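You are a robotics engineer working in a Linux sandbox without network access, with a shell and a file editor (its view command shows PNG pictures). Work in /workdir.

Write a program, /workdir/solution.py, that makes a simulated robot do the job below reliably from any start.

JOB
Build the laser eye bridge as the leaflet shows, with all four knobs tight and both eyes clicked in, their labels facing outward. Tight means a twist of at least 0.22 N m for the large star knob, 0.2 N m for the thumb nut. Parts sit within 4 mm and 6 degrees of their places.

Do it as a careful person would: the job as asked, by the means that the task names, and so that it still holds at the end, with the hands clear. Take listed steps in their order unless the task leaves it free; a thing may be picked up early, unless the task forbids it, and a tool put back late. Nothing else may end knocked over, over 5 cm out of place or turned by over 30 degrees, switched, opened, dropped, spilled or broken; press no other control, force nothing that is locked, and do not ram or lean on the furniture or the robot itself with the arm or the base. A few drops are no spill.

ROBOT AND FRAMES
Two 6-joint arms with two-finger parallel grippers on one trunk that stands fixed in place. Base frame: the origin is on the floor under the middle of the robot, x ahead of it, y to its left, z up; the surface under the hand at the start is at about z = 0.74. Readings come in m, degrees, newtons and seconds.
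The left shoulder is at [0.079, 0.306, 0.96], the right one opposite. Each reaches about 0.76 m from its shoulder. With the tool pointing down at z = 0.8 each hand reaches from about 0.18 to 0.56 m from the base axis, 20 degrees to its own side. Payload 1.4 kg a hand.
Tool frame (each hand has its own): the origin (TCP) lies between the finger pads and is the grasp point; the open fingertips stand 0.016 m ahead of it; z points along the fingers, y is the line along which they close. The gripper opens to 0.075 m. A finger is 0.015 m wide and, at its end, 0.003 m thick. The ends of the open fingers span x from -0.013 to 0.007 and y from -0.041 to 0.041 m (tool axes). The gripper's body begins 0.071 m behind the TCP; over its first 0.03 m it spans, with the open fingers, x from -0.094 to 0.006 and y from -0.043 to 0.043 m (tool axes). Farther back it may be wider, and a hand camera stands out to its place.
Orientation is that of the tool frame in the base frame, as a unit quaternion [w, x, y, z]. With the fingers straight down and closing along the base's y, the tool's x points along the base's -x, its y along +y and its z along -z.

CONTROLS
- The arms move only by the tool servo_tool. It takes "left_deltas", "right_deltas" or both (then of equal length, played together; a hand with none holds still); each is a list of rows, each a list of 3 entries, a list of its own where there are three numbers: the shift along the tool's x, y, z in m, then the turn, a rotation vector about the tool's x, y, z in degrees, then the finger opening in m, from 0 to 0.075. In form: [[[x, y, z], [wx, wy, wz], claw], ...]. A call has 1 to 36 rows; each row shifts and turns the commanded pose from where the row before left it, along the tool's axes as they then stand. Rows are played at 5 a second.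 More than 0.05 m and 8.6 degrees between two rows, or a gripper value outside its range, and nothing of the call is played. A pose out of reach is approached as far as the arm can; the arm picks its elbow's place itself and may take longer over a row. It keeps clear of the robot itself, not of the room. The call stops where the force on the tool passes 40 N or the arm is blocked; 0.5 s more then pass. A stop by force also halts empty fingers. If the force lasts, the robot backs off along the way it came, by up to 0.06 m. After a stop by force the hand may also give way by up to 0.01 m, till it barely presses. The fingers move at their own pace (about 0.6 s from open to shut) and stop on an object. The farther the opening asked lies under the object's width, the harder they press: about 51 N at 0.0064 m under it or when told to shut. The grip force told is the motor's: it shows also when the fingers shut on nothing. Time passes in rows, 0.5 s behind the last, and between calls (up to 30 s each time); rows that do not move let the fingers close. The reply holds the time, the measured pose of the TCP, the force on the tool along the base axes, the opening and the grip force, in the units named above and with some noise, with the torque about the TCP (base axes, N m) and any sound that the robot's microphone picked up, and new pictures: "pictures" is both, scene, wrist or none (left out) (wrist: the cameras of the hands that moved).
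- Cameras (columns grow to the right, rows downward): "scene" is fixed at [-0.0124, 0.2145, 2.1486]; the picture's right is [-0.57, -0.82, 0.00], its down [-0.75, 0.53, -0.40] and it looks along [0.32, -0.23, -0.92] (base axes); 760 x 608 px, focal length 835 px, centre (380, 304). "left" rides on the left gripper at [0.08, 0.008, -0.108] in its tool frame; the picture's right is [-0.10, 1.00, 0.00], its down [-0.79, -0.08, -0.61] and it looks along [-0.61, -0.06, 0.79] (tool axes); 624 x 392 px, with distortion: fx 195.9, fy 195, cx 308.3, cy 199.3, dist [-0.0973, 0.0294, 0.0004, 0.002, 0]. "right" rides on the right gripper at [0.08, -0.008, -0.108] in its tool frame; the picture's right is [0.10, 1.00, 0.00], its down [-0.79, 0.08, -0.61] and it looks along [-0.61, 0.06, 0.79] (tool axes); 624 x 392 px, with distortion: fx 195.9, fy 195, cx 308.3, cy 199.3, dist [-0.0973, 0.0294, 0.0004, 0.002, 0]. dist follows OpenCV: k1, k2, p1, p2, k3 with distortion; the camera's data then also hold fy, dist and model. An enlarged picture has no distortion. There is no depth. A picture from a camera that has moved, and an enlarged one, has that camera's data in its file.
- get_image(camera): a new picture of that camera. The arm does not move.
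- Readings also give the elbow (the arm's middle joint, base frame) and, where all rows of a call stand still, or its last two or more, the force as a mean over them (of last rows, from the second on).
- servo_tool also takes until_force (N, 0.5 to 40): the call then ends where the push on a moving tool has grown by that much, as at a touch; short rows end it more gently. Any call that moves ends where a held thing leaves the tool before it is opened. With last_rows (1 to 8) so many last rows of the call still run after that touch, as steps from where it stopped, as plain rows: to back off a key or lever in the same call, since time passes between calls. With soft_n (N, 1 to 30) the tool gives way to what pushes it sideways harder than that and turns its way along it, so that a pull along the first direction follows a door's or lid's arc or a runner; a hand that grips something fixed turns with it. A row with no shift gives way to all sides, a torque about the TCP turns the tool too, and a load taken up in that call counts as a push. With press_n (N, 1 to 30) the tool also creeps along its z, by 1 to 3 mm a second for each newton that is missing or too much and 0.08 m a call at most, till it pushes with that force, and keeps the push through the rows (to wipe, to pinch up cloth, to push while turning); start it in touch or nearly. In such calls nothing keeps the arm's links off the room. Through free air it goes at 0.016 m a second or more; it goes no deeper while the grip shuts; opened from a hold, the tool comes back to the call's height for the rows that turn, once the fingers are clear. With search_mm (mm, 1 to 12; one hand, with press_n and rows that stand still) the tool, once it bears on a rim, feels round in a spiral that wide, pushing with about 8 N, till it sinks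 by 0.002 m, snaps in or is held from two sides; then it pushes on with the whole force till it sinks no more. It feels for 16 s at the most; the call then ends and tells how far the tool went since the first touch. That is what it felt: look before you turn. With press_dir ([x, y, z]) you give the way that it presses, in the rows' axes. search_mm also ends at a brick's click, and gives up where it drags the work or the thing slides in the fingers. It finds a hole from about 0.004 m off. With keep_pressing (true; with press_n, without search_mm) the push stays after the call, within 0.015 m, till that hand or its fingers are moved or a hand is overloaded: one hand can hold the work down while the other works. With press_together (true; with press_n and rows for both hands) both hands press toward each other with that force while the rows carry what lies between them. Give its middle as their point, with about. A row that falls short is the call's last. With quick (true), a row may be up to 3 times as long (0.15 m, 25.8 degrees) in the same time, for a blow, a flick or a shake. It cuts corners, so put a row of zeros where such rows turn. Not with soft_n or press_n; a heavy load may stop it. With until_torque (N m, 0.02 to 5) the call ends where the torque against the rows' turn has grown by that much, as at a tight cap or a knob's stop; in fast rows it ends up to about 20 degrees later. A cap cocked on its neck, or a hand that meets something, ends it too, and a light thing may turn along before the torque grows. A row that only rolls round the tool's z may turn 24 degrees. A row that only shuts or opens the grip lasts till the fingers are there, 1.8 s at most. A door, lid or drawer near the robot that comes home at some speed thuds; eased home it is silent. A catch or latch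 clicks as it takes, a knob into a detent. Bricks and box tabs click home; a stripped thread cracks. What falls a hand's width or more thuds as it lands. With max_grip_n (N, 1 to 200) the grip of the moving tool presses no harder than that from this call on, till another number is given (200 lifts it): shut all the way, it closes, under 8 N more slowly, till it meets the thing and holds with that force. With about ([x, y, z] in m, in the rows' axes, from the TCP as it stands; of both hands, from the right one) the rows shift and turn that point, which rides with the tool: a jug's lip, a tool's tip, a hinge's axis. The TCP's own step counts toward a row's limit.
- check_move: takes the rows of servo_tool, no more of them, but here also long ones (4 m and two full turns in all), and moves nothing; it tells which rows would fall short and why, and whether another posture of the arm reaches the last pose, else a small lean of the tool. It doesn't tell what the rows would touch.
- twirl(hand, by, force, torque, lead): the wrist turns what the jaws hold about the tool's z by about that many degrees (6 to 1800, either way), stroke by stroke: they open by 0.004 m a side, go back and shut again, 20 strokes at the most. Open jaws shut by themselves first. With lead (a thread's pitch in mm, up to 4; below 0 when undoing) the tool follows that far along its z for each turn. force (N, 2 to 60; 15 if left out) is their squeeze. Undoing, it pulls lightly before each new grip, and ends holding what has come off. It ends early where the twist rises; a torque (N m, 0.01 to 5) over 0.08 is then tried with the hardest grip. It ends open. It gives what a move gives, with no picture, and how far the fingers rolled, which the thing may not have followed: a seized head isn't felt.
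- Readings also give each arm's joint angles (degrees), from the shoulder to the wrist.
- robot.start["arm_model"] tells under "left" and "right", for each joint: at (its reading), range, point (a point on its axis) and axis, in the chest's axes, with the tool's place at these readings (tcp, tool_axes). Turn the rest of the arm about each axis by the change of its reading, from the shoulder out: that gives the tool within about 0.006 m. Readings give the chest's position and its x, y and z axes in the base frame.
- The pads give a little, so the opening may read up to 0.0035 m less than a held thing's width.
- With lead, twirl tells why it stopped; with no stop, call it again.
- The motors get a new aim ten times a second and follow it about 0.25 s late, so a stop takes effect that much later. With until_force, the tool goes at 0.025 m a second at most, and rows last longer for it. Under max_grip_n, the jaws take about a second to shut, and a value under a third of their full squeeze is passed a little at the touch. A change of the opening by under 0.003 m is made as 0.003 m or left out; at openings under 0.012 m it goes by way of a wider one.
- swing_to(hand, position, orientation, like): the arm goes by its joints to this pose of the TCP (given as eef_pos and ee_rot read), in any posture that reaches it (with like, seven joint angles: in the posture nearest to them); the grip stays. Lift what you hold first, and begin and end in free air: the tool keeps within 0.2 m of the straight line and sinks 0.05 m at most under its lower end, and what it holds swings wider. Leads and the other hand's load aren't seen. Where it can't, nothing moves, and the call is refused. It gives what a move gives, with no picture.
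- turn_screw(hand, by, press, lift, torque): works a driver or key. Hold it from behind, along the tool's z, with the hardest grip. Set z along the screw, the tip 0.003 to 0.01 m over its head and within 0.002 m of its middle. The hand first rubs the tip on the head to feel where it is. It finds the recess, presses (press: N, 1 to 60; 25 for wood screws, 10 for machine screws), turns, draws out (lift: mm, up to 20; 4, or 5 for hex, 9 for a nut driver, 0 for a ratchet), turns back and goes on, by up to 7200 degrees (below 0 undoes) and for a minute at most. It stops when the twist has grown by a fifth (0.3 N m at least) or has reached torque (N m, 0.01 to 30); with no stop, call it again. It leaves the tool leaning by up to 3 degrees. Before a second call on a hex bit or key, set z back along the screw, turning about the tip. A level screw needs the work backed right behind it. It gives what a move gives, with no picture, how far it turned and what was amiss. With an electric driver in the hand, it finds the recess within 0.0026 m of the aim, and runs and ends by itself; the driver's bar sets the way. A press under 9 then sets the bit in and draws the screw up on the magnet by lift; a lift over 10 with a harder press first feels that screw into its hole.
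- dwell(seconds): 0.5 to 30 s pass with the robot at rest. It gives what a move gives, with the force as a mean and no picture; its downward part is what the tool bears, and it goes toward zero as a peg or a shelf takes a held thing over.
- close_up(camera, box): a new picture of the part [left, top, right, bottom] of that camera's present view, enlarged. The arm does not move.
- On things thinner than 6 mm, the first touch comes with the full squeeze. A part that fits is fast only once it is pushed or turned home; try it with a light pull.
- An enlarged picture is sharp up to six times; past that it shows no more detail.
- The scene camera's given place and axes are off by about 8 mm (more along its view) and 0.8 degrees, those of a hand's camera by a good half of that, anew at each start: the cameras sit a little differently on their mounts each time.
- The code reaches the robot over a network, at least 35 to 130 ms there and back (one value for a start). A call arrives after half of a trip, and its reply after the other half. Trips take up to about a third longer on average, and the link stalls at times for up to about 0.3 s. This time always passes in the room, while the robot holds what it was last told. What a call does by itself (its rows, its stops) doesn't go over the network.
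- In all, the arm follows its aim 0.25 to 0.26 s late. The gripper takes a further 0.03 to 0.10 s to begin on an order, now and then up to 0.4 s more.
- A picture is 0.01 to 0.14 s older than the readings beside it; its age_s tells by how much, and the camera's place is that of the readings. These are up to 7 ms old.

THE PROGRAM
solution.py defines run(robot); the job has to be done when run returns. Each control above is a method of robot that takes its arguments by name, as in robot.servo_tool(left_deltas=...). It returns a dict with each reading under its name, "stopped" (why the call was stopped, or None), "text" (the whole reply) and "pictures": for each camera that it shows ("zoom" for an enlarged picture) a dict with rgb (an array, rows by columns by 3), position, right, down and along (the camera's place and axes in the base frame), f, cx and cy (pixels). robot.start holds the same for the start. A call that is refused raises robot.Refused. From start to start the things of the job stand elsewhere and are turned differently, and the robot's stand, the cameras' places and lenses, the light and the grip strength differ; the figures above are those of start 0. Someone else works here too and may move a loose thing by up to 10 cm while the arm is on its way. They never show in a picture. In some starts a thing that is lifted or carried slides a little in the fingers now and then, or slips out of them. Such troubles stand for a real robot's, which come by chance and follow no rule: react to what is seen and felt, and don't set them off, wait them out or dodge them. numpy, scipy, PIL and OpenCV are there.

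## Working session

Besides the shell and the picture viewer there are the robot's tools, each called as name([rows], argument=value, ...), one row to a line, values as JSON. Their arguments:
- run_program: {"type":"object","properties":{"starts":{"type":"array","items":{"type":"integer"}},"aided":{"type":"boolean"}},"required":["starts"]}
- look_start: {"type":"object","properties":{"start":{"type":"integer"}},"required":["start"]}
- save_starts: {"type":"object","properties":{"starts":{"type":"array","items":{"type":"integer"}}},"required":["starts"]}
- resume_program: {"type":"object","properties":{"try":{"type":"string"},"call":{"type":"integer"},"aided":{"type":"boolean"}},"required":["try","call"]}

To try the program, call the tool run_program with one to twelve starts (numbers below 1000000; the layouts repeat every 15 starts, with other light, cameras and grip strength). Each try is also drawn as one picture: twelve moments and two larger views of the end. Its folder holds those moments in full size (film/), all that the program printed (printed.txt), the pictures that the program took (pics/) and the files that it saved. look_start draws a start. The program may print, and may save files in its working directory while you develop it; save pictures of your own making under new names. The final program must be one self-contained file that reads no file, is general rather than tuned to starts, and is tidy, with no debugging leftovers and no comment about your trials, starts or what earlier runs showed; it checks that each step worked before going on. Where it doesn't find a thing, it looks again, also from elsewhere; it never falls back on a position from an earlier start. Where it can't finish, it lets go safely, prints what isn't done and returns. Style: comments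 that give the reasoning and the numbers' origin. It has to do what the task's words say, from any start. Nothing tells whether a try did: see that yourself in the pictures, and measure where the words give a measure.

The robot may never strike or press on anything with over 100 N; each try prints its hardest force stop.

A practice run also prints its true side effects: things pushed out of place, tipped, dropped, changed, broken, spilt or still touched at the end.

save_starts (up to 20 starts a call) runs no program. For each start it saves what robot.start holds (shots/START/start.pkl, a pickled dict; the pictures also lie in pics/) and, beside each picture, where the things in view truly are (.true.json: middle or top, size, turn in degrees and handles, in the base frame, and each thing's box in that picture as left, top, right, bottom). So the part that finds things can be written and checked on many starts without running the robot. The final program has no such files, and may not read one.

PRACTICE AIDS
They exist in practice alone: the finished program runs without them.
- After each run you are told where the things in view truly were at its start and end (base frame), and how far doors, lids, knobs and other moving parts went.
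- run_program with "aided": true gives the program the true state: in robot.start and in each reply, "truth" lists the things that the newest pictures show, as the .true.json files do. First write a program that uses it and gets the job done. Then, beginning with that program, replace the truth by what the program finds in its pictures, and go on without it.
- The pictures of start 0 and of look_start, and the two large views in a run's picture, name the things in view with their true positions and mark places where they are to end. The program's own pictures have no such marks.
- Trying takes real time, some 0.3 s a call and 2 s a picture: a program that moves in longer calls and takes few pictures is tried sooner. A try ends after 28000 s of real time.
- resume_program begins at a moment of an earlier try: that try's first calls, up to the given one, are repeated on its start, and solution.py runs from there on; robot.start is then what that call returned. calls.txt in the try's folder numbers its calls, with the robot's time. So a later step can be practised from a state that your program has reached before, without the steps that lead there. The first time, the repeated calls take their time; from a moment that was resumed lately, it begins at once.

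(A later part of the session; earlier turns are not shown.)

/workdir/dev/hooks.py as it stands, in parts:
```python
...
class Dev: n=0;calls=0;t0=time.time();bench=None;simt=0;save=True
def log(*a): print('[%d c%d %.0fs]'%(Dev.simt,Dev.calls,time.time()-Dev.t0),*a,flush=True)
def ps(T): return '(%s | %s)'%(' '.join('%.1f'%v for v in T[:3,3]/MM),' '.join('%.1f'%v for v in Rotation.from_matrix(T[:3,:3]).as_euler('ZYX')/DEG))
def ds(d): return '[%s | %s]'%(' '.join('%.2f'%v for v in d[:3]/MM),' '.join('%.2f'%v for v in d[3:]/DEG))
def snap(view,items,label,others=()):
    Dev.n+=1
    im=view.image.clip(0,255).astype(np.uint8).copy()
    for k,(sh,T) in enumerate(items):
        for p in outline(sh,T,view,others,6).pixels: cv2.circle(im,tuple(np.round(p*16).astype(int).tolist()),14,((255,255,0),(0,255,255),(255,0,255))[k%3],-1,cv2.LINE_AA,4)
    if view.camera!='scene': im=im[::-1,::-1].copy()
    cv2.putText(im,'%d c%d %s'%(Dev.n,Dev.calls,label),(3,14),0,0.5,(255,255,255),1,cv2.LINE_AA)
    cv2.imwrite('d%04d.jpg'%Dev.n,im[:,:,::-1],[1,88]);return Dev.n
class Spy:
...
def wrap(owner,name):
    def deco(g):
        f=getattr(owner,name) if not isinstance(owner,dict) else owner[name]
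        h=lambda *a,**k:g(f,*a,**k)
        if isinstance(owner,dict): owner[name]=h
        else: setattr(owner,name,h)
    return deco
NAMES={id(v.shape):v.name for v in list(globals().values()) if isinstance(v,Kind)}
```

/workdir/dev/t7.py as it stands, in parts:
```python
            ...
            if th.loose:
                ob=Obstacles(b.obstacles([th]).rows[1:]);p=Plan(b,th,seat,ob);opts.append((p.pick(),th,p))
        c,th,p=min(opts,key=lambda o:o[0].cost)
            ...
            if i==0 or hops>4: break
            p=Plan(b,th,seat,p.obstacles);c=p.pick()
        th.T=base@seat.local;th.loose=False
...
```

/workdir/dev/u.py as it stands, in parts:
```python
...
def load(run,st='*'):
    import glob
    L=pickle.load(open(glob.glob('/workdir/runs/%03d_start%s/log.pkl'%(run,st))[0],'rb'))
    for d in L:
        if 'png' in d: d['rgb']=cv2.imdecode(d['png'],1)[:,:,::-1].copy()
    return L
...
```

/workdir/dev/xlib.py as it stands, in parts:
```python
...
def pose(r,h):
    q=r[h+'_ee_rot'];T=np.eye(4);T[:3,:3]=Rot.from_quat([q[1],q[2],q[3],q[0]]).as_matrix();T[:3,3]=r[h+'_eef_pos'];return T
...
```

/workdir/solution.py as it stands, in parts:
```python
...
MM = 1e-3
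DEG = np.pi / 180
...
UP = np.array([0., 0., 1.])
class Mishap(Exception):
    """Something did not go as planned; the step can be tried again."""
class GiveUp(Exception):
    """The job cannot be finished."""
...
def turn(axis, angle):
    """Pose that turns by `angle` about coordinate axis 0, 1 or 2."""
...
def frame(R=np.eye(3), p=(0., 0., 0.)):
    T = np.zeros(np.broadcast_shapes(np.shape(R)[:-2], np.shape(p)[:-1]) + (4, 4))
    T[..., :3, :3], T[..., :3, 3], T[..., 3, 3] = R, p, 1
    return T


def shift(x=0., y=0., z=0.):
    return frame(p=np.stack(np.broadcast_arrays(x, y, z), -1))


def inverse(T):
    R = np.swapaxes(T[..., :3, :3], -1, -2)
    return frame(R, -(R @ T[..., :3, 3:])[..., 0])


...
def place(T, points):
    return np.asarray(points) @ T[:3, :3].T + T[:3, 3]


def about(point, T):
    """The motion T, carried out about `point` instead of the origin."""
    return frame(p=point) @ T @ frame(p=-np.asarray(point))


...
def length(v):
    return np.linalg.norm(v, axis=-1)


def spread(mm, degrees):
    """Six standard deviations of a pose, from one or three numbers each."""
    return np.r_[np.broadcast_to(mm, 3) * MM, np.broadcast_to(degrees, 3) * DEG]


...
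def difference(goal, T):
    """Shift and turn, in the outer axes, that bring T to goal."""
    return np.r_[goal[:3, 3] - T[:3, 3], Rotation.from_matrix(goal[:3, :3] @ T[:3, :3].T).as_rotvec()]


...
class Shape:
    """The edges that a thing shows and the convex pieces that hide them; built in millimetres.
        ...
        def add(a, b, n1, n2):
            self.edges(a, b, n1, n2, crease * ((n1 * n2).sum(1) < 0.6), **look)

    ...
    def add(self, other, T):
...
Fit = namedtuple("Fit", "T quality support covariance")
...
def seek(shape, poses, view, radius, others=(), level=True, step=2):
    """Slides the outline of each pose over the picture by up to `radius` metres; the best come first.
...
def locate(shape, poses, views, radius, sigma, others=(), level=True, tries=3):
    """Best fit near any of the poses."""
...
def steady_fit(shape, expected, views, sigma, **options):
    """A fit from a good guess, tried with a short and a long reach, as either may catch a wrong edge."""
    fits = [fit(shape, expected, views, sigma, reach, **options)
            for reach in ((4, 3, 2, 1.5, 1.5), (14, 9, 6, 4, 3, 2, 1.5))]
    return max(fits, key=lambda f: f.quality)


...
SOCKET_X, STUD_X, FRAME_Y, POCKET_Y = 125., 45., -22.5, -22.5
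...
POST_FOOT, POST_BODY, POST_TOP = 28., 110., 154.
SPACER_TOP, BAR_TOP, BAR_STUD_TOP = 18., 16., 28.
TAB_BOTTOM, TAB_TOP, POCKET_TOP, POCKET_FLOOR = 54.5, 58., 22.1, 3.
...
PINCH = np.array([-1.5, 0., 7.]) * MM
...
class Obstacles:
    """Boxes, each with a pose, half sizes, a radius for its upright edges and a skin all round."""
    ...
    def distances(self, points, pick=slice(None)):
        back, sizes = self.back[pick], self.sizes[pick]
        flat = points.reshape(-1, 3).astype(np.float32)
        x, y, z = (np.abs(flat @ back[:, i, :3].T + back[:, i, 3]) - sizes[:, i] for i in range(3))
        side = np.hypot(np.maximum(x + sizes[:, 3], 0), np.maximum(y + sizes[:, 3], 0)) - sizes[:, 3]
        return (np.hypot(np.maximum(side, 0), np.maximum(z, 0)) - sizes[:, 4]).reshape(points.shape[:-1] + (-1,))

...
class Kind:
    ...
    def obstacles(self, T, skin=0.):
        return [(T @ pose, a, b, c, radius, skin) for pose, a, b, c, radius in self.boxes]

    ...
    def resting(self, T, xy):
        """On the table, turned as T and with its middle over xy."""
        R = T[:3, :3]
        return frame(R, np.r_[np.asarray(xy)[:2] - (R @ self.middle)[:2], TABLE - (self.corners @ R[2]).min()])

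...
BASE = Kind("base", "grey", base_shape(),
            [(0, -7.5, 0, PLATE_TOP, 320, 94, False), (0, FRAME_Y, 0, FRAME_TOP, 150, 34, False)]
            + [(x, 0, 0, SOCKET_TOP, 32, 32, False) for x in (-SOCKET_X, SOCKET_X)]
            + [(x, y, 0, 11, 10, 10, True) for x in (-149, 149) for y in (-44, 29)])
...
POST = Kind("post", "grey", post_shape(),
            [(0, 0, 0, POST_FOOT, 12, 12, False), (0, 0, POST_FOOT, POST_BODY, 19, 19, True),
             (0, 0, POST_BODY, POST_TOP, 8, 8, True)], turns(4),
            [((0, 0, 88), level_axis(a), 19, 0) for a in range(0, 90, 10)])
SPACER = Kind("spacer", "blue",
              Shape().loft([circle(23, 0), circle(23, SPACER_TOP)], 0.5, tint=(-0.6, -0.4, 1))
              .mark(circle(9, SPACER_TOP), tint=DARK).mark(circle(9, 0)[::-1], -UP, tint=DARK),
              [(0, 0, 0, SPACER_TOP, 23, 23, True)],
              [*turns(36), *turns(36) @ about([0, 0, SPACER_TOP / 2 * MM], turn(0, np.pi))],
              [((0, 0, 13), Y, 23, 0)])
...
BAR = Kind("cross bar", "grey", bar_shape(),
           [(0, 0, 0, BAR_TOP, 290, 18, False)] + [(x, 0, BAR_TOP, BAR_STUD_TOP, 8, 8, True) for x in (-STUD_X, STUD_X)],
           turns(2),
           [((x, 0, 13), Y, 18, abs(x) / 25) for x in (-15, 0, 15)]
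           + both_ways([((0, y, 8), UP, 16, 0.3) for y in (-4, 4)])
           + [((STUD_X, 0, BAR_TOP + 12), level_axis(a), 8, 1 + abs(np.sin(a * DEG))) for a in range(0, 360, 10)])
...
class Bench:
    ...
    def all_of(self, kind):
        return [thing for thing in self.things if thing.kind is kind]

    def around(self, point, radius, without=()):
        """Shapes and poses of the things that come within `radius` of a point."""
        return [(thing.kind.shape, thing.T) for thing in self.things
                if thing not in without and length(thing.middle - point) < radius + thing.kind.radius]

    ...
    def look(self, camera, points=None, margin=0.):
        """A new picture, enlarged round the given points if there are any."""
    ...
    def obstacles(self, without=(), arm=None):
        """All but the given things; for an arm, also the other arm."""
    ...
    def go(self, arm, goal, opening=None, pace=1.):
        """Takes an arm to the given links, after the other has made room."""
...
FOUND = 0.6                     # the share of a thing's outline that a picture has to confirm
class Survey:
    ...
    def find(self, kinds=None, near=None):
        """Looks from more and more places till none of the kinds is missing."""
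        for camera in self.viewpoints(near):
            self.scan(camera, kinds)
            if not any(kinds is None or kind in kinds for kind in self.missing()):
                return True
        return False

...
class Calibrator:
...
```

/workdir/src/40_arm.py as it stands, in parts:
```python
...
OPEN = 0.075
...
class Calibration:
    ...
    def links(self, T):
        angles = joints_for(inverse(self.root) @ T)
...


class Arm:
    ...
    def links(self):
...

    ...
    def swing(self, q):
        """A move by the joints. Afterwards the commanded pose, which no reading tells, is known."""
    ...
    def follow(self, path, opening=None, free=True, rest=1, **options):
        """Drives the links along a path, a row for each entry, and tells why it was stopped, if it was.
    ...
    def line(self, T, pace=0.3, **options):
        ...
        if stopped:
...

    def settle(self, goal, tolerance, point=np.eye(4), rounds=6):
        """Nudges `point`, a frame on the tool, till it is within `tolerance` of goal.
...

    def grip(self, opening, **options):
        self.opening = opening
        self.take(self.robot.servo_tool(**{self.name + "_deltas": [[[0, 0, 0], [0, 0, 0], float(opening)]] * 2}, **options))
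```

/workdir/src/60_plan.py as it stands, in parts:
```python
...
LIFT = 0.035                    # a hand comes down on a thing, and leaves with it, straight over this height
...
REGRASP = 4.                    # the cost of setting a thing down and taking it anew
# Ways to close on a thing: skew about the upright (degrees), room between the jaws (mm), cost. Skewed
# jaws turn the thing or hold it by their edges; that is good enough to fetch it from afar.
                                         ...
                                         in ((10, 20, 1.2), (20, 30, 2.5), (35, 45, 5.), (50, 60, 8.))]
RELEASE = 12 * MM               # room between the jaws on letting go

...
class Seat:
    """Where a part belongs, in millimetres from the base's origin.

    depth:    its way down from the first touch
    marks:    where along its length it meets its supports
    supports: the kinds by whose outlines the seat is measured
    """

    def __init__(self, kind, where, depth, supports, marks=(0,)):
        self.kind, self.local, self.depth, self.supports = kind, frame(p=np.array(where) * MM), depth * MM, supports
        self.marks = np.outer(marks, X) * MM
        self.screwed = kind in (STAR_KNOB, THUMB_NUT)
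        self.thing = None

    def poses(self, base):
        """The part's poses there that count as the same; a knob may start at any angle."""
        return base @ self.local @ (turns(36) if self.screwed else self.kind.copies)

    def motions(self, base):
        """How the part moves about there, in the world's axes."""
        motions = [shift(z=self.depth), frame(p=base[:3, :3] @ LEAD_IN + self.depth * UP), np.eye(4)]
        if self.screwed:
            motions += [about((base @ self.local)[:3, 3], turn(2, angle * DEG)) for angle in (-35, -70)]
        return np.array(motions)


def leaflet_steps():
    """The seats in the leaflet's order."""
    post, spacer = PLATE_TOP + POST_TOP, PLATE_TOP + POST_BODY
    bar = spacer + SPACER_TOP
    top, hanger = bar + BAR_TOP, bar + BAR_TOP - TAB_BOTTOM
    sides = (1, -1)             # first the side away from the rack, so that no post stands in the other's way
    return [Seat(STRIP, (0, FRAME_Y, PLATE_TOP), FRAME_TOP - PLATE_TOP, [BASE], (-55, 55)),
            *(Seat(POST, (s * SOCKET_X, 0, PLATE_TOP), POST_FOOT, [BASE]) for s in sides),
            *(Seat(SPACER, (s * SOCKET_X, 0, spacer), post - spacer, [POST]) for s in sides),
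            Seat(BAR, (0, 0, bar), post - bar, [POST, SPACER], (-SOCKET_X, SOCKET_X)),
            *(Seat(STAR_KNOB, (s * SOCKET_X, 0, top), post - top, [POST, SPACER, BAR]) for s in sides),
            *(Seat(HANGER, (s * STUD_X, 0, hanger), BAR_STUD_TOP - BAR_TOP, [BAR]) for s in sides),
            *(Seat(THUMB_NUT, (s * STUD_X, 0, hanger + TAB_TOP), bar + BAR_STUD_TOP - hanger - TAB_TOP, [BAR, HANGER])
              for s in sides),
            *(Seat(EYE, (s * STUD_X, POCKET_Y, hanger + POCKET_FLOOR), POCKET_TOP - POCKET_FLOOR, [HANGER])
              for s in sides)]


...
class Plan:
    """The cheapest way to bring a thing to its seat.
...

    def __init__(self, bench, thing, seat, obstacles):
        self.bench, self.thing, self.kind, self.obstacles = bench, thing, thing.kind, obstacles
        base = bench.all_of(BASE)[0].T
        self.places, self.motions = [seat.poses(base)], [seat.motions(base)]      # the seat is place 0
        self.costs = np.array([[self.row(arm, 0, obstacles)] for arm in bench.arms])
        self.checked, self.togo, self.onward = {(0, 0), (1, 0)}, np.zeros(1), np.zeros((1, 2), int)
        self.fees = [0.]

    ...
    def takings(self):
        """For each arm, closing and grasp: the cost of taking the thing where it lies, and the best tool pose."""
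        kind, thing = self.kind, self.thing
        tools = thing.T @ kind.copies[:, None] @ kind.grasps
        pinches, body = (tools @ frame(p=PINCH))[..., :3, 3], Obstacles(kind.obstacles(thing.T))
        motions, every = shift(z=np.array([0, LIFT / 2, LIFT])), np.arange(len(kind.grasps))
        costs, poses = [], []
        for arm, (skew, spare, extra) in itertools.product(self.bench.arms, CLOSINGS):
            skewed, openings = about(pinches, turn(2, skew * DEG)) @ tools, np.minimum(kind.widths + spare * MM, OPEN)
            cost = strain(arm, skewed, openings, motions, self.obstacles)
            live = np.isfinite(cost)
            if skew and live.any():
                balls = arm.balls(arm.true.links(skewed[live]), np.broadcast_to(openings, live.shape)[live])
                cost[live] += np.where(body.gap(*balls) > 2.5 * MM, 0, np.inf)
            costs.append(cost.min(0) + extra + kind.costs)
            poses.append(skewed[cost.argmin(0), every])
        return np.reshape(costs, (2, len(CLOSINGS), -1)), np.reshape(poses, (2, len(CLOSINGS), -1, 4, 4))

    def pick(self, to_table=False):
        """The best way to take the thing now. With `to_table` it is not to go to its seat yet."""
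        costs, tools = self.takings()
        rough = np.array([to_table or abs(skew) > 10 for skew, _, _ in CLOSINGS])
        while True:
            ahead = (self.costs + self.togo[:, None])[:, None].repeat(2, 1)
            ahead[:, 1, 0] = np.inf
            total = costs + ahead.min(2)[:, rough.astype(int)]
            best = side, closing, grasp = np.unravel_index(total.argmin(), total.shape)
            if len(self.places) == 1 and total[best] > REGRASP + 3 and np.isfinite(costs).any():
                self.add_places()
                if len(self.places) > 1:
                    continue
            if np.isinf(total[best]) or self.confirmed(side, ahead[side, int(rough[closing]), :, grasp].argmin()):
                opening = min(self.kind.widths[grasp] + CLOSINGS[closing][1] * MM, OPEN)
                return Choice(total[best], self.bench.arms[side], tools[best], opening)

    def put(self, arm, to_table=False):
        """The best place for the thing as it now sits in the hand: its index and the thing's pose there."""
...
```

View /workdir/v.png

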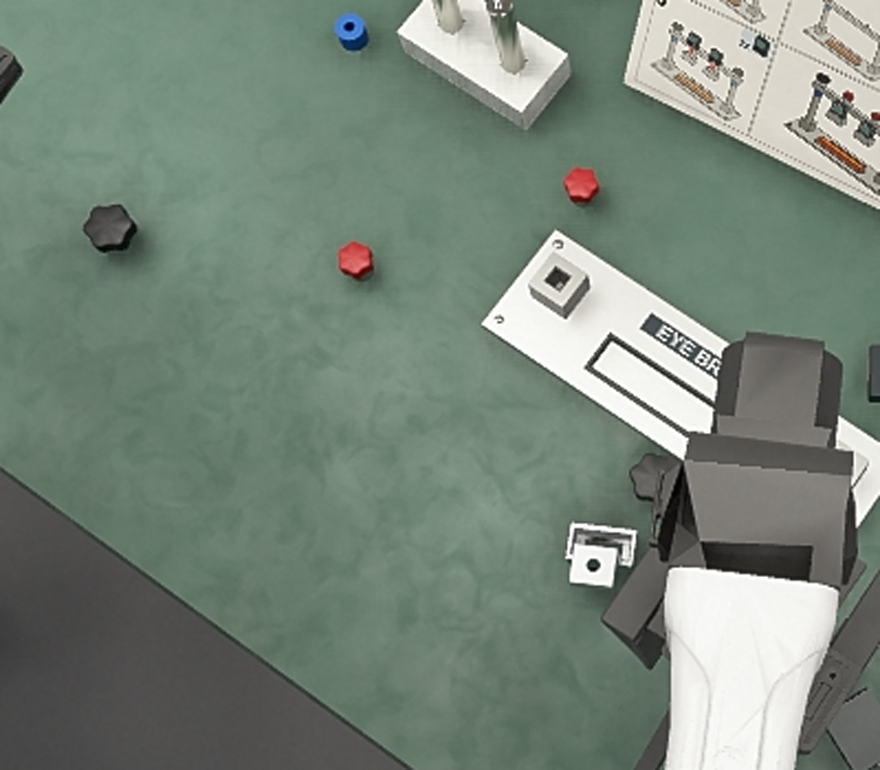

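```bash
cd /workdir; python - <<'E'
p='src/60_plan.py';s=open(p).read()
a=s.index("# Ways to close on a thing");b=s.index("RELEASE =")
s=s[:a]+'''# Ways to close on a thing: skew about the upright and lean of the jaws (degrees), room between them
# (mm), cost. Jaws that are askew turn the thing or hold it by their edges, which is good enough to fetch it.
CLOSINGS = [(0, 0, 18, 0.), (0, 0, 9, 0.6)] + [
    (sign * skew, sign * lean, spare, cost) for sign in (-1, 1) for skew, lean, spare, cost
    in ((10, 0, 20, 1.5), (20, 0, 30, 3.), (35, 0, 45, 5.), (50, 0, 60, 8.), (0, 10, 14, 3.), (0, 20, 16, 6.))]
'''+s[b:]
s=s.replace('''        for arm, (skew, spare, extra) in itertools.product(self.bench.arms, CLOSINGS):
            skewed, openings = about(pinches, turn(2, skew * DEG)) @ tools, np.minimum(kind.widths + spare * MM, OPEN)
''','''        for arm, (skew, lean, spare, extra) in itertools.product(self.bench.arms, CLOSINGS):
            openings = np.minimum(kind.widths + spare * MM, OPEN)
            twist = Rotation.from_rotvec((skew * UP + lean * np.cross(UP, tools[..., :3, 1])).reshape(-1, 3) * DEG)
            skewed = (shift(z=openings / 2 * np.sin(abs(lean) * DEG))
                      @ about(pinches, frame(twist.as_matrix()).reshape(tools.shape)) @ tools)
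''').replace("            if skew and live.any():","            if (skew or lean) and live.any():")
s=s.replace("rough = np.array([to_table or abs(skew) > 10 for skew, _, _ in CLOSINGS])","rough = np.array([to_table or max(abs(skew), abs(lean)) > 10 for skew, lean, _, _ in CLOSINGS])")
s=s.replace("CLOSINGS[closing][1] * MM","CLOSINGS[closing][2] * MM")
s=s.replace('''    marks:    where along its length it meets its supports
    supports: the kinds by whose outlines the seat is measured
''','''    supports: the kinds by whose outlines the seat is measured; the part goes in or on the first
    marks:    the points of the part that touch first
''').replace("marks=(0,)):","marks=((0, 0, 0),)):").replace("self.marks = np.outer(marks, X) * MM","self.marks = np.array(marks) * MM")
s=s.replace("[BASE], (-55, 55))","[BASE], [(-55, 0, 0), (55, 0, 0)])").replace("[POST, SPACER], (-SOCKET_X, SOCKET_X))","[POST, SPACER], [(s * SOCKET_X, 0, 0) for s in sides])")
s=s.replace("BAR_STUD_TOP - BAR_TOP, [BAR]) for s in sides),","BAR_STUD_TOP - BAR_TOP, [BAR], [(0, 0, TAB_BOTTOM)])\n              for s in sides),")
s=s.replace('''    def __init__(self, bench, thing, seat, obstacles):
        self.bench, self.thing, self.kind, self.obstacles = bench, thing, thing.kind, obstacles
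''','''    def __init__(self, bench, thing, seat, without=(), extra=()):
        self.bench, self.thing, self.kind = bench, thing, thing.kind
        # The first obstacle is the table, which fingertips may come closer to than to anything else.
        self.obstacles = obstacles = Obstacles(bench.obstacles([thing, *without]).rows[1:] + list(extra))
''')
open(p,'w').write(s)
p='dev/t7.py';s=open(p).read()
s=s.replace("ob=Obstacles(b.obstacles([th]).rows[1:]);p=Plan(b,th,seat,ob)","p=Plan(b,th,seat)").replace("Plan(b,th,seat,p.obstacles)","Plan(b,th,seat)")
open(p,'w').write(s)
E
cat > src/70_hand.py <<'E'
# ----------------------------------------------------------------------------------------------
# Taking, carrying and setting down
# ----------------------------------------------------------------------------------------------

SURE = 0.75                     # a fit this good needs no wider search


class Handling:
    def __init__(self, bench):
        self.bench = bench

    def sight(self, arm, thing, radius=0.012):
        """Measures a resting thing anew, in the arm's own reckoning. False if it is not near where it was."""
        kind, sigma = thing.kind, spread([5, 5, 2.5], [1, 1, 6])
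        view = self.bench.look(arm, place(thing.T, kind.corners), radius)
        others = self.bench.around(thing.middle, 0.15, [thing])
        found = steady_fit(kind.shape, thing.T, [view], sigma, others=others)
        if found.quality < SURE:
            poses = about(thing.middle, turn(2, np.arange(-3, 4) * min(10 * DEG, 4 * MM / kind.radius))) @ thing.T
            found = max(found, locate(kind.shape, poses, [view], radius, sigma, others), key=lambda f: f.quality)
        if found.quality > FOUND:
            thing.T = found.T
        return found.quality > FOUND

    def see_held(self, arm, views=None):
        """Measures how the thing sits in the hand. It can slide along the pads and swivel between them."""
        kind, pinch = arm.held.kind, arm.tool @ frame(p=PINCH)
        T, sigma = arm.tool @ arm.in_hand, spread([3, 1, 3], [2, 4, 2])
        views = views or [self.bench.look(arm, place(T, kind.corners), 0.012)]
        others = self.bench.around(pinch[:3, 3], 0.15, [arm.held])
        found = steady_fit(kind.shape, T, views, sigma, others=others, axes=pinch)
        if found.quality < SURE:
            poses = pinch @ turn(1, np.arange(-40, 41, 4) * DEG) @ inverse(pinch) @ T
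            fits = [steady_fit(kind.shape, guess, views, spread([8, 3, 8], 8), others=others, axes=pinch)
                    for guess in [T] + seek(kind.shape, poses, views[0], 0.015, others, level=False, step=3)[:4]]
            found = max([found] + fits, key=lambda f: f.quality)
        if found.quality < FOUND:
            raise Mishap("the %s cannot be made out in the hand" % kind.name)
        arm.in_hand = inverse(arm.tool) @ found.T

    def pick(self, thing, choice):
        """Takes a thing. False if, seen from close by, it lies otherwise than the choice assumed."""
        arm, kind, assumed = choice.arm, thing.kind, thing.T
        grasp = inverse(assumed) @ choice.tool
        self.bench.go(arm, arm.true.links(shift(z=LIFT) @ choice.tool), choice.opening)
        for height in (0.012, 0):
            if not self.sight(arm, thing):
                self.bench.things.remove(thing)
                return False
            if length(place(thing.T, kind.corners) - place(assumed, kind.corners)).max() > 0.012:
                return False
            arm.line(shift(z=height) @ thing.T @ grasp)
        arm.settle(thing.T @ grasp, spread([1.8, 1.8, 1.3], 2), rounds=3)
        self.sight(arm, thing)
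        arm.grip(0)
        if arm.width < 3 * MM:
            self.withdraw(arm, choice.opening)
            raise Mishap("the fingers shut on nothing")
        arm.held, arm.in_hand = thing, self.squeezed(thing, inverse(arm.tool) @ thing.T)
        arm.line(shift(z=LIFT + (POST_FOOT * MM / 2 if kind is POST else 0)) @ arm.tool, rest=2)
        self.see_held(arm)
        return True

    @staticmethod
    def squeezed(thing, in_hand):
        """Where the jaws will have pushed a thing: onto the nearest of its grips."""
        grasps = (thing.kind.copies[:, None] @ thing.kind.grasps).reshape(-1, 4, 4)
        pinches = in_hand @ grasps @ frame(p=PINCH)
        best = pinches[np.argmin(length(pinches[:, :3, 3] - PINCH) + 0.02 * length(pinches[:, :3, 1] - Y))]
        align = frame(Rotation.align_vectors([Y], [best[:3, 1]])[0].as_matrix())
        return shift(y=-best[1, 3]) @ about(best[:3, 3], align) @ in_hand

    def withdraw(self, arm, opening=None):
        """Lets go without a jolt and goes straight up."""
        arm.relax()
        arm.grip(min(arm.width + RELEASE, OPEN) if opening is None else opening)
        arm.held = None
        arm.line(shift(z=LIFT) @ arm.tool)

    def put_down(self, arm, T):
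        thing = arm.held
        self.bench.go(arm, arm.true.links(shift(z=LIFT) @ T @ inverse(arm.in_hand)))
        self.see_held(arm)
        tool = T @ inverse(arm.in_hand)
        arm.line(shift(z=5 * MM) @ tool)
        arm.settle(shift(z=5 * MM) @ tool, spread([5, 5, 1.5], [1.5, 1.5, 5]), rounds=2)
        # The table's height is known to 2 or 3 mm; the soft arm takes up the excess with a few newtons.
        arm.line(shift(z=-2.5 * MM) @ tool, 0.15, free=False)
        thing.T = thing.kind.resting(T, place(arm.tool @ arm.in_hand, thing.kind.middle))
        self.withdraw(arm)
        if not self.sight(arm, thing):
            self.bench.things.remove(thing)
E
cat > src/75_join.py <<'E'
# ----------------------------------------------------------------------------------------------
# Joining a held part to the bridge
# ----------------------------------------------------------------------------------------------

HOVER = 2.5 * MM                # the gap at which a part is lined up


class Joining(Handling):
    def see_seat(self, arm, seat, views, part):
        """The seat's pose in the arm's own reckoning, from the outlines of what is built there."""
        bench = self.bench
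        nominal = bench.all_of(BASE)[0].T @ seat.local
        built = [thing for thing in bench.things if not thing.loose and thing.kind in seat.supports
                 and Obstacles(thing.kind.obstacles(thing.T)).distances(place(nominal, seat.marks)).min() < 0.025]
        axes = frame(p=place(nominal, seat.marks.mean(0) + seat.depth * UP))
        found, sigma = Fit(nominal, 0, 0, None), spread(3, 1.5)
        # All supports together give height and tilt; the first alone, which may have some play, gives the rest.
        for things in (built, [thing for thing in built if thing.kind is seat.supports[0]])[:len(seat.supports)]:
            shape = Shape()
            for thing in things:
                shape.add(thing.kind.shape, inverse(nominal) @ thing.T)
            others = bench.around(nominal[:3, 3], 0.15, things + [arm.held]) + [(seat.kind.shape, part)]
            found = steady_fit(shape, found.T, views, sigma, others=others, axes=axes)
            if found.quality < FOUND:
                raise Mishap("the seat of the %s cannot be made out" % seat.kind.name)
            sigma = spread([1, 1, 0.1], [0.3, 0.3, 1])
        return found.T

    def views_of(self, arm, seat, part):
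        """One picture of the part and its seat, and a closer one of each place where they meet."""
        nominal = self.bench.all_of(BASE)[0].T @ seat.local
        both = np.vstack([place(T, seat.kind.corners) for T in (part, nominal)])
        meetings = place(shift(z=seat.depth) @ nominal, seat.marks)
        return [self.bench.look(arm, both, 0.03)] + [self.bench.look(arm, [point], 0.022) for point in meetings]

    def measure(self, arm, seat, copy):
        """Measures part and seat in the same pictures, so that the camera's own error drops out."""
        views = self.views_of(arm, seat, arm.tool @ arm.in_hand)
        self.see_held(arm, views)
        return self.see_seat(arm, seat, views, arm.tool @ arm.in_hand) @ copy

    def line_up(self, arm, seat, copy, aside=np.zeros(3)):
        """Brings the part to hover over its seat and returns the seat's pose."""
        mark = frame(p=seat.marks.mean(0))
        tolerance = spread([0.6, 0.6, 1.2], [1.2, 1.2, 1.2 if len(seat.marks) == 1 else 0.3])
        for _ in range(4):
            home = self.measure(arm, seat, copy)
            goal, point = frame(p=aside + (seat.depth + HOVER) * UP) @ home @ mark, arm.in_hand @ mark
            error = difference(goal, arm.tool @ point)
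            if np.abs(error / tolerance).max() < 1.3:
                break
            if length(error[:3]) > 4 * MM:
                arm.line(goal @ inverse(point), 0.2)
            arm.settle(goal, tolerance, point)
        return home

    def height(self, arm, seat, home):
        """How far the part's marks are above home, at the most."""
        return (place(arm.tool @ arm.in_hand, seat.marks) - place(home, seat.marks))[:, 2].max()

    def enter(self, arm, seat, T):
        """Gets the part past the rim of its seat; returns the seat's pose."""
        base = self.bench.all_of(BASE)[0].T
        copy = inverse(base @ seat.local) @ T
        self.bench.go(arm, arm.true.links(seat.motions(base)[1] @ T @ inverse(arm.in_hand)))
        for attempt in range(6):
            home = self.line_up(arm, seat, copy)
            bite = min(seat.depth + MM, 6 * MM)
            arm.line(shift(z=seat.depth - bite - self.height(arm, seat, home)) @ arm.tool, 0.08, free=False, rest=2)
            home = self.measure(arm, seat, copy)
            if self.height(arm, seat, home) < seat.depth - 2.5 * MM:
                return home
            arm.line(shift(z=bite + HOVER) @ arm.true.tool(arm.aim), 0.15)
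        raise Mishap("the %s does not go into its seat" % seat.kind.name)

    def lower(self, arm, seat, home):
        arm.line(shift(z=-1.5 * MM) @ home @ inverse(arm.in_hand), 0.15, free=False, rest=2)

    def check_seated(self, arm, seat, thing):
        """After letting go: how far the part's farthest corner is from where it belongs."""
        views = self.views_of(arm, seat, thing.T)
        others = self.bench.around(thing.middle, 0.15, [thing])
        found = steady_fit(thing.kind.shape, thing.T, views, spread(3, 3), others=others)
        home = self.see_seat(arm, seat, views, found.T)
        return found, home

    def join(self, arm, seat, T):
        thing = arm.held
        home = self.enter(arm, seat, T)
        self.lower(arm, seat, home)
        thing.T = home
        self.withdraw(arm)
        found, home = self.check_seated(arm, seat, thing)
        thing.T, thing.loose, seat.thing = T, False, thing
E
python - <<'E'
p='/workdir/src/40_arm.py';s=open(p).read()
s=s.replace('''    def grip(self, opening, **options):''','''    def relax(self):
        """Takes the command back to where the links are, so that the hand pushes on nothing."""
        self.aim, self.way = self.links, np.zeros(6)
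        self.follow(self.aim, free=False)

    def grip(self, opening, **options):''')
open(p,'w').write(s)
E
cat > src/90_job.py <<'E'
# ----------------------------------------------------------------------------------------------
# The job
# ----------------------------------------------------------------------------------------------

class Job:
    def __init__(self, robot):
        self.bench = Bench(robot)
        self.survey, self.hands, self.seats = Survey(self.bench), Joining(self.bench), leaflet_steps()

    def get_ready(self):
        bench = self.bench
        for arm in bench.arms:
            arm.swing(arm.home)
        if not self.survey.find([BASE]):
            raise GiveUp("the base is nowhere to be seen")
        Calibrator(bench).run()
        self.survey.find()
        bench.unknown = []

    def holder(self):
        return next((arm for arm in self.bench.arms if arm.held), None)

    def loose(self, kind):
        return [thing for thing in self.bench.all_of(kind) if thing.loose]

    def advance(self, seat):
        """Takes one step toward filling a seat."""
        bench, arm = self.bench, self.holder()
        if arm:
            index, T = Plan(bench, arm.held, seat).put(arm)
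            if index:
                self.hands.put_down(arm, T)
            else:
                self.hands.join(arm, seat, T)
            return
        if not self.loose(seat.kind):
            self.survey.find([seat.kind])
        choice, thing = min(((Plan(bench, thing, seat).pick(), thing) for thing in self.loose(seat.kind)),
                            key=lambda pair: pair[0].cost)
        if np.isinf(choice.cost):
            raise GiveUp("the %s is out of reach" % seat.kind.name)
        self.hands.pick(thing, choice)

    def build(self):
        for seat in self.seats:
            while not seat.thing:
                self.advance(seat)
E
cat >> dev/hooks.py <<'E'
import io,base64,zlib
KINDS={v.name:v for v in list(globals().values()) if isinstance(v,Kind)}
class Pk(pickle.Pickler):
    def persistent_id(s,o):
        if isinstance(o,Kind): return ('k',o.name)
        if isinstance(o,Spy): return ('r',0)
        if isinstance(o,np.ndarray) and o.size>20000: return ('z',o.shape,str(o.dtype))
        if isinstance(o,dict) and 'time_s' in o: return ('n',0)
        if isinstance(o,type) and o.__name__ in globals() and globals()[o.__name__] is o and o.__module__ not in('collections','scipy.spatial._qhull'): return ('c',o.__name__)
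class Un(pickle.Unpickler):
    def persistent_load(s,p):
        return {'k':lambda:KINDS[p[1]],'r':lambda:Dev.spy,'z':lambda:np.zeros(p[1],p[2]),'n':lambda:None,'c':lambda:globals()[p[1]]}[p[0]]()
def checkpoint(job,label=''):
    f=io.BytesIO();Pk(f).dump((job.bench,[s.thing for s in job.seats],Dev.calls,Dev.n,Dev.simt));open('ck%04d.bin'%Dev.calls,'wb').write(zlib.compress(f.getvalue()));log('=== checkpoint',Dev.calls,label)
def restore(robot,b64):
    Dev.spy=Spy(robot);bench,th,Dev.calls,Dev.n,Dev.simt=Un(io.BytesIO(zlib.decompress(base64.b64decode(b64)))).load()
    job=Job.__new__(Job);job.bench=bench;job.survey=Survey(bench);job.hands=[c for c in globals().values() if isinstance(c,type) and issubclass(c,Handling)][-1](bench);job.seats=leaflet_steps()
    for s,t in zip(job.seats,th): s.thing=t
    for a in bench.arms: a.reply=robot.start
    return job
STATE=None
E
cat > dev/log.py <<'E'
Dev.v=1
@wrap(globals(),'steady_fit')
def _(f,shape,T,views,sigma,**k):
    r=f(shape,T,views,sigma,**k)
    if Dev.v>1:
        n=[snap(v,[(shape,r.T)],'%s %.2f'%(NAMES.get(id(shape),'seat'),r.quality),k.get('others',())) for v in views]
        log('    fit',NAMES.get(id(shape),'seat'),'q %.2f n %d'%(r.quality,r.support),ds(difference(r.T,T)),'pic',n[0])
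    return r
@wrap(Arm,'settle')
def _(f,self,goal,tol,point=np.eye(4),**k):
    c=Dev.calls;e=difference(goal,self.tool@point);r=f(self,goal,tol,point,**k);log('   settle',ds(e),'->',ds(difference(goal,self.tool@point)),r,Dev.calls-c);return r
@wrap(Arm,'line')
def _(f,self,T,*a,**k):
    r=f(self,T,*a,**k);log('   line',k.get('free',''),'err',ds(difference(T,self.tool)),'F',self.reply[self.name+'_contact_force'],'sag',self.sag/DEG);return r
@wrap(Arm,'grip')
def _(f,self,o,**k):
    T=self.tool;f(self,o,**k)
    if Dev.v>1: log('   grip %.1f -> %.1f'%(o/MM,self.width/MM),self.reply[self.name+'_finger_force'],'moved',ds(difference(self.tool,T)))
@wrap(Bench,'go')
def _(f,self,arm,goal,*a,**k):
    t=Dev.simt;f(self,arm,goal,*a,**k)
    if Dev.v>1: log('  go',arm.name,(goal/DEG).round(),'err',(arm.links-goal)/DEG,'%.0fs'%(Dev.simt-t))
@wrap(Handling,'pick')
def _(f,self,th,c):
    log('PICK',th.kind.name,th.middle/MM,c.arm.name,'cost %.1f tilt %.0f open %.0f'%(c.cost,np.arccos(-c.tool[2,2])/DEG,c.opening/MM),'pinch',place(inverse(th.T)@c.tool,PINCH)/MM);T=th.T
    r=f(self,th,c);log('  picked',r,'moved',ds(difference(th.T,T)),'in hand pinch',place(inverse(c.arm.in_hand),PINCH)/MM if r else '');return r
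@wrap(Handling,'put_down')
def _(f,self,arm,T):
    th=arm.held;log('PUT',th.kind.name,ps(T));f(self,arm,T);log('  put',th in self.bench.things,ds(difference(th.T,T)))
@wrap(Joining,'measure')
def _(f,self,arm,seat,copy):
    h=f(self,arm,seat,copy);m=frame(p=seat.marks.mean(0));log('  measure: part-home',ds(difference(arm.tool@arm.in_hand@m,h@m)),'depth %.1f'%(seat.depth/MM),'seat-nominal',ds(difference(h@m,self.bench.all_of(BASE)[0].T@seat.local@copy@m)));return h
@wrap(Joining,'check_seated')
def _(f,self,arm,seat,th):
    r=f(self,arm,seat,th);d=min((difference(r[0].T,r[1]@C) for C in seat.kind.copies),key=lambda d:length(d[3:])+10*length(d[:3]));log('  SEATED',seat.kind.name,'q %.2f'%r[0].quality,ds(d));return r
@wrap(Job,'advance')
def _(f,self,seat):
    checkpoint(self,seat.kind.name+(' held' if self.holder() else ''));return f(self,seat)
def begin(robot):
    if STATE: return restore(robot,STATE)
    job=Job(Spy(robot));job.get_ready()
    for t in sorted(job.bench.things,key=lambda t:t.kind.name): log(t.kind.name,t.middle/MM,ps(t.T))
    return job
E
cat > dev/r4.py <<'E'
def run(robot):
    job=begin(robot);Dev.v=2
    job.seats=job.seats[:6]
    try: job.build()
    except Exception: traceback.print_exc(file=sys.stdout)
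    checkpoint(job,'end')
E
cat > dev/mk.sh <<'E'
#!/bin/bash
# usage: mk.sh dev/rX.py [checkpoint file]; builds /workdir/solution.py from src + dev hooks
cd /workdir; cat src/*.py dev/hooks.py dev/log.py "$1" > solution.py
[ -n "$2" ] && echo "STATE='$(base64 -w0 $2)'" >> solution.py
python -c "import solution"
E
dev/mk.sh dev/r4.py; python dev/t7.py 1 | cut -c1-200
```

```text
  reflector  3.9 at [ 713. -452.] pin [18. -0. 16.] w24 sk0 r t45 q[-17, 74, 45, 18, -16, -17] -> [488.   0.] up[0. 0. 1.] r t45 q[24, 52, 85, 21, -40, -58]
  post       1.6 at [630. 320.] pin [ 0.  0. 88.] w19 sk0 l t40 q[7, 50, 71, 25, 23, 30] -> [ 510. -125.] up[0. 0. 1.] l t40 q[-45, 59, 54, 27, -10, -12]
  post       0.9 at [630. 260.] pin [ 0.  0. 88.] w19 sk0 l t30 q[-3, 55, 58, 37, 3, 6] -> [510. 125.] up[0. 0. 1.] l t30 q[-23, 34, 95, 21, -6, -11]
  spacer     1.7 at [587. 391.] pin [ 0.  0. 13.] w23 sk0 l t40 q[10, 48, 96, -5, 3, 3] -> [ 510. -125.] up[0. 0. 1.] l t40 q[-44, 57, 51, 32, -2, -3]
  spacer     5.5 at [734. 270.] pin [ 0.  0. 13.] w23 sk10 l t51 q[-6, 78, 41, 14, -23, -33] -> [510. 125.] up[0. 0. 1.] l t50 q[-19, 21, 117, -8, 9, 7]
  cross bar  1.5 at [ 523. -354.] pin [ 0.  0. 13.] w18 sk0 r t35 q[-8, 39, 111, -6, -4, -5] -> [510.   0.] up[0. 0. 1.] r t35 q[28, 54, 48, 60, -31, -57]
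  star knob  1.0 at [425. -20.] pin [ 0.  0. 21.] w34 sk0 r t30 q[39, 39, 106, 6, 9, 16] -> [ 510. -125.] up[0. 0. 1.] r t30 q[19, 30, 83, 38, -10, -18]
  star knob  1.1 at [349. 432.] pin [-0.  0. 21.] w34 sk0 l t15 q[24, 24, 128, 13, -5, -17] -> [510. 125.] up[0. 0. 1.] l t15 q[-21, 46, 53, 68, -8, -31]
  hanger     1.7 at [ 442. -220.] pin [ 0.  0. 54.] w27 sk0 r t25 q[10, 24, 120, 11, 4, 8] -> [492. -45.] up[0. 0. 1.] r t25 q[26, 54, 44, 70, -22, -62]
  hanger     6.8 at [359. -19.] pin [ 0.  0. 54.] w27 sk0 r t 5 q[52, 41, 91, 49, 5, -66] -> [ 290. -100.] up[0. 0. 1.] r t 5 q[32, 27, 115, 39, -5, 72]
  hanger     1.8 at [ 290. -100.] pin [ 0.  0. 54.] w27 sk0 l t30 q[-60, 34, 105, 12, -10, -18] -> [492.  45.] up[0. 0. 1.] l t30 q[-25, 51, 51, 64, 27, 62]
  thumb nut  1.9 at [434. 263.] pin [ 0.  0. 21.] w24 sk0 l t35 q[2, 28, 127, 0, 26, 44] -> [510. -45.] up[0. 0. 1.] l t35 q[-42, 53, 43, 55, -23, -36]
  thumb nut  1.3 at [581. 160.] pin [ 0.  0. 21.] w24 sk0 l t20 q[-14, 63, 57, 40, 6, 17] -> [510.  45.] up[0. 0. 1.] l t20 q[-31, 52, 42, 68, -10, -29]
  laser eye  8.4 at [ 360. -243.] pin [ 0.  4. 43.] w40 sk0 l t50 q[-51, 75, 43, 33, 43, 52] -> [350. 180.] up[0. 0. 1.] l t40 q[3, 43, 110, 45, 36, -61]
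  laser eye  1.5 at [350. 180.] pin [ 0. -4. 43.] w40 sk0 r t30 q[58, 55, 70, 25, -6, -11] -> [488. -45.] up[0. 0. 1.] r t30 q[34, 36, 81, 38, 16, 31]
  laser eye  13.9 at [ 598. -122.] pin [-13.   4.  25.] w50 sk0 r t20 q[17, 68, 49, 44, -5, -15] -> [350.  60.] up[0. 1. 0.] r t20 q[54, 47, 89, 32, 16, 53]
  laser eye  7.5 at [350.  60.] pin [ 0.  4. 43.] w40 sk0 r t45 q[41, 39, 117, -9, -33, -39] -> [ 350. -180.] up[0. 0. 1.] r t45 q[-5, 47, 107, 48, -40, 57]
  laser eye  1.5 at [ 350. -180.] pin [ 0. -4. 43.] w40 sk0 l t30 q[-58, 55, 70, 25, 6, 11] -> [488.  45.] up[0. 0. 1.] l t30 q[-34, 36, 81, 38, -16, -31]
1 yb 0.00 strip 3.9/1 post 1.6/1 post 0.9/1 spacer 1.7/1 spacer 5.5/1 bar 1.5/1 knob 1.0/1 knob 1.1/1 hanger 1.7/1 hanger 6.8/2 nut 1.9/1 nut 1.3/1 eye 8.4/2 eye 13.9/3 28s
```

run_program(starts=[0])

```text
start 0: the program ran to its end; ended at 218 s after 140 calls; force stops 0; side effects: bridge post is still touched; picture: runs/010_start0/film.png
truly, at the start (base frame, m): cross bar middle [0.665, -0.28, 0.754], turned -100.0 degrees; bridge post middle [0.63, 0.22, 0.823], turned -90.0 degrees; height spacer middle [0.45, 0.337, 0.749], turned -55.0 degrees; sensor hanger middle [0.31, -0.345, 0.769], turned -74.0 degrees; bridge post middle [0.63, 0.16, 0.823], turned -90.0 degrees; height spacer middle [0.31, 0.256, 0.749], turned -21.0 degrees; sensor hanger middle [0.319, -0.466, 0.769], turned -38.0 degrees; reflector strip middle [0.45, -0.437, 0.748], turned -104.0 degrees; large star knob middle [0.672, 0.023, 0.753], turned 63.0 degrees; thumb nut middle [0.553, 0.244, 0.753], turned -95.0 degrees; laser eye middle [0.558, -0.557, 0.748], turned -10.0 degrees; large star knob middle [0.461, 0.251, 0.753], turned 108.0 degrees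; thumb nut middle [0.309, 0.096, 0.753], turned -121.0 degrees; laser eye middle [0.414, -0.272, 0.748], turned -101.0 degrees
truly, at the end (base frame, m): cross bar middle [0.665, -0.28, 0.754], turned -100.0 degrees; bridge post middle [0.504, -0.223, 0.854], turned -90.0 degrees; height spacer middle [0.45, 0.337, 0.749], turned -55.0 degrees; sensor hanger middle [0.31, -0.345, 0.769], turned -74.0 degrees; bridge post middle [0.63, 0.16, 0.823], turned -90.0 degrees; height spacer middle [0.31, 0.256, 0.749], turned -21.0 degrees; sensor hanger middle [0.319, -0.466, 0.769], turned -38.0 degrees; reflector strip middle [0.482, -0.1, 0.756], turned 90.0 degrees; large star knob middle [0.672, 0.023, 0.753], turned 63.0 degrees; thumb nut middle [0.553, 0.244, 0.753], turned -95.0 degrees; laser eye middle [0.558, -0.557, 0.748], turned -10.0 degrees; large star knob middle [0.461, 0.251, 0.753], turned 108.0 degrees; thumb nut middle [0.309, 0.096, 0.753], turned -121.0 degrees; laser eye middle [0.414, -0.272, 0.748], turned -101.0 degrees; leaflet middle [0.827, -0.016, 0.873], turned -94.0 degrees
e [-1.51 -2.51 1.50 | 0.70 0.34 0.42] -> [3.99 -5.47 1.32 | -0.77 -0.10 -0.21] False 6
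[207 c131 204s]     fit post q 0.82 n 272 [-0.01 -0.07 1.01 | 0.10 0.14 -0.20] pic 41
[207 c131 204s]     fit seat q 0.98 n 484 [0.86 -0.48 1.56 | -0.05 0.06 0.01] pic 43
[207 c131 204s]   measure: part-home [-4.65 6.07 28.75 | 0.97 0.32 -0.05] depth 28.0 seat-nominal [0.86 -0.48 1.56 | -0.05 0.06 0.01]
[210 c132 207s]    line  err [2.50 -0.18 -5.94 | -0.07 -0.06 0.35] F [-4.1, 4.5, -2.7] sag [ 0.02 -1.22 -0.01 -2.36 -0.06 -0.06]
[218 c138 215s]    settle [2.60 -0.29 -5.93 | -0.07 -0.06 0.35] -> [0.77 -0.48 0.57 | -0.25 -0.12 0.21] False 6
[218 c140 216s]     fit post q 0.86 n 231 [-0.21 -0.04 0.30 | -0.16 0.02 -0.12] pic 45
[218 c140 216s]     fit seat q 0.98 n 496 [2.25 -3.33 2.61 | -0.07 -0.21 -0.34] pic 47
[218 c140 216s]   measure: part-home [-2.42 3.35 28.58 | 0.15 0.43 -0.10] depth 28.0 seat-nominal [2.25 -3.33 2.61 | -0.07 -0.21 -0.34]
Traceback (most recent call last):
  File "solution.py", line 2032, in run
    try: job.build()
         ~~~~~~~~~^^
  File "solution.py", line 1930, in build
    self.advance(seat)
    ~~~~~~~~~~~~^^^^^^
  File "solution.py", line 1960, in <lambda>
    h=lambda *a,**k:g(f,*a,**k)
                    ~^^^^^^^^^^
  File "solution.py", line 2023, in _
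    checkpoint(self,seat.kind.name+(' held' if self.holder() else ''));return f(self,seat)
                                                                              ~^^^^^^^^^^^
  File "solution.py", line 1917, in advance
    self.hands.join(arm, seat, T)
    ~~~~~~~~~~~~~~~^^^^^^^^^^^^^^
  File "solution.py", line 1878, in join
    home = self.enter(arm, seat, T)
  File "solution.py", line 1856, in enter
    home = self.line_up(arm, seat, copy)
  File "solution.py", line 1842, in line_up
    arm.line(goal @ inverse(point), 0.2)
    ~~~~~~~~^^^^^^^^^^^^^^^^^^^^^^^^^^^^
  File "solution.py", line 1960, in <lambda>
    h=lambda *a,**k:g(f,*a,**k)
                    ~^^^^^^^^^^
  File "solution.py", line 1999, in _
    r=f(self,T,*a,**k);log('   line',k.get('free',''),'err',ds(difference(T,self.tool)),'F',self.reply[self.name+'_contact_force'],'sag',self.sag/DEG);return r
  File "solution.py", line 982, in line
    stopped = self.follow(self.straight(T, pace), **options)
                          ~~~~~~~~~~~~~^^^^^^^^^
  File "solution.py", line 978, in straight
    raise Mishap("a pose is out of reach")
<run_path>.Mishap: a pose is out of reach
[218 c140 216s] === checkpoint 140 end
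```

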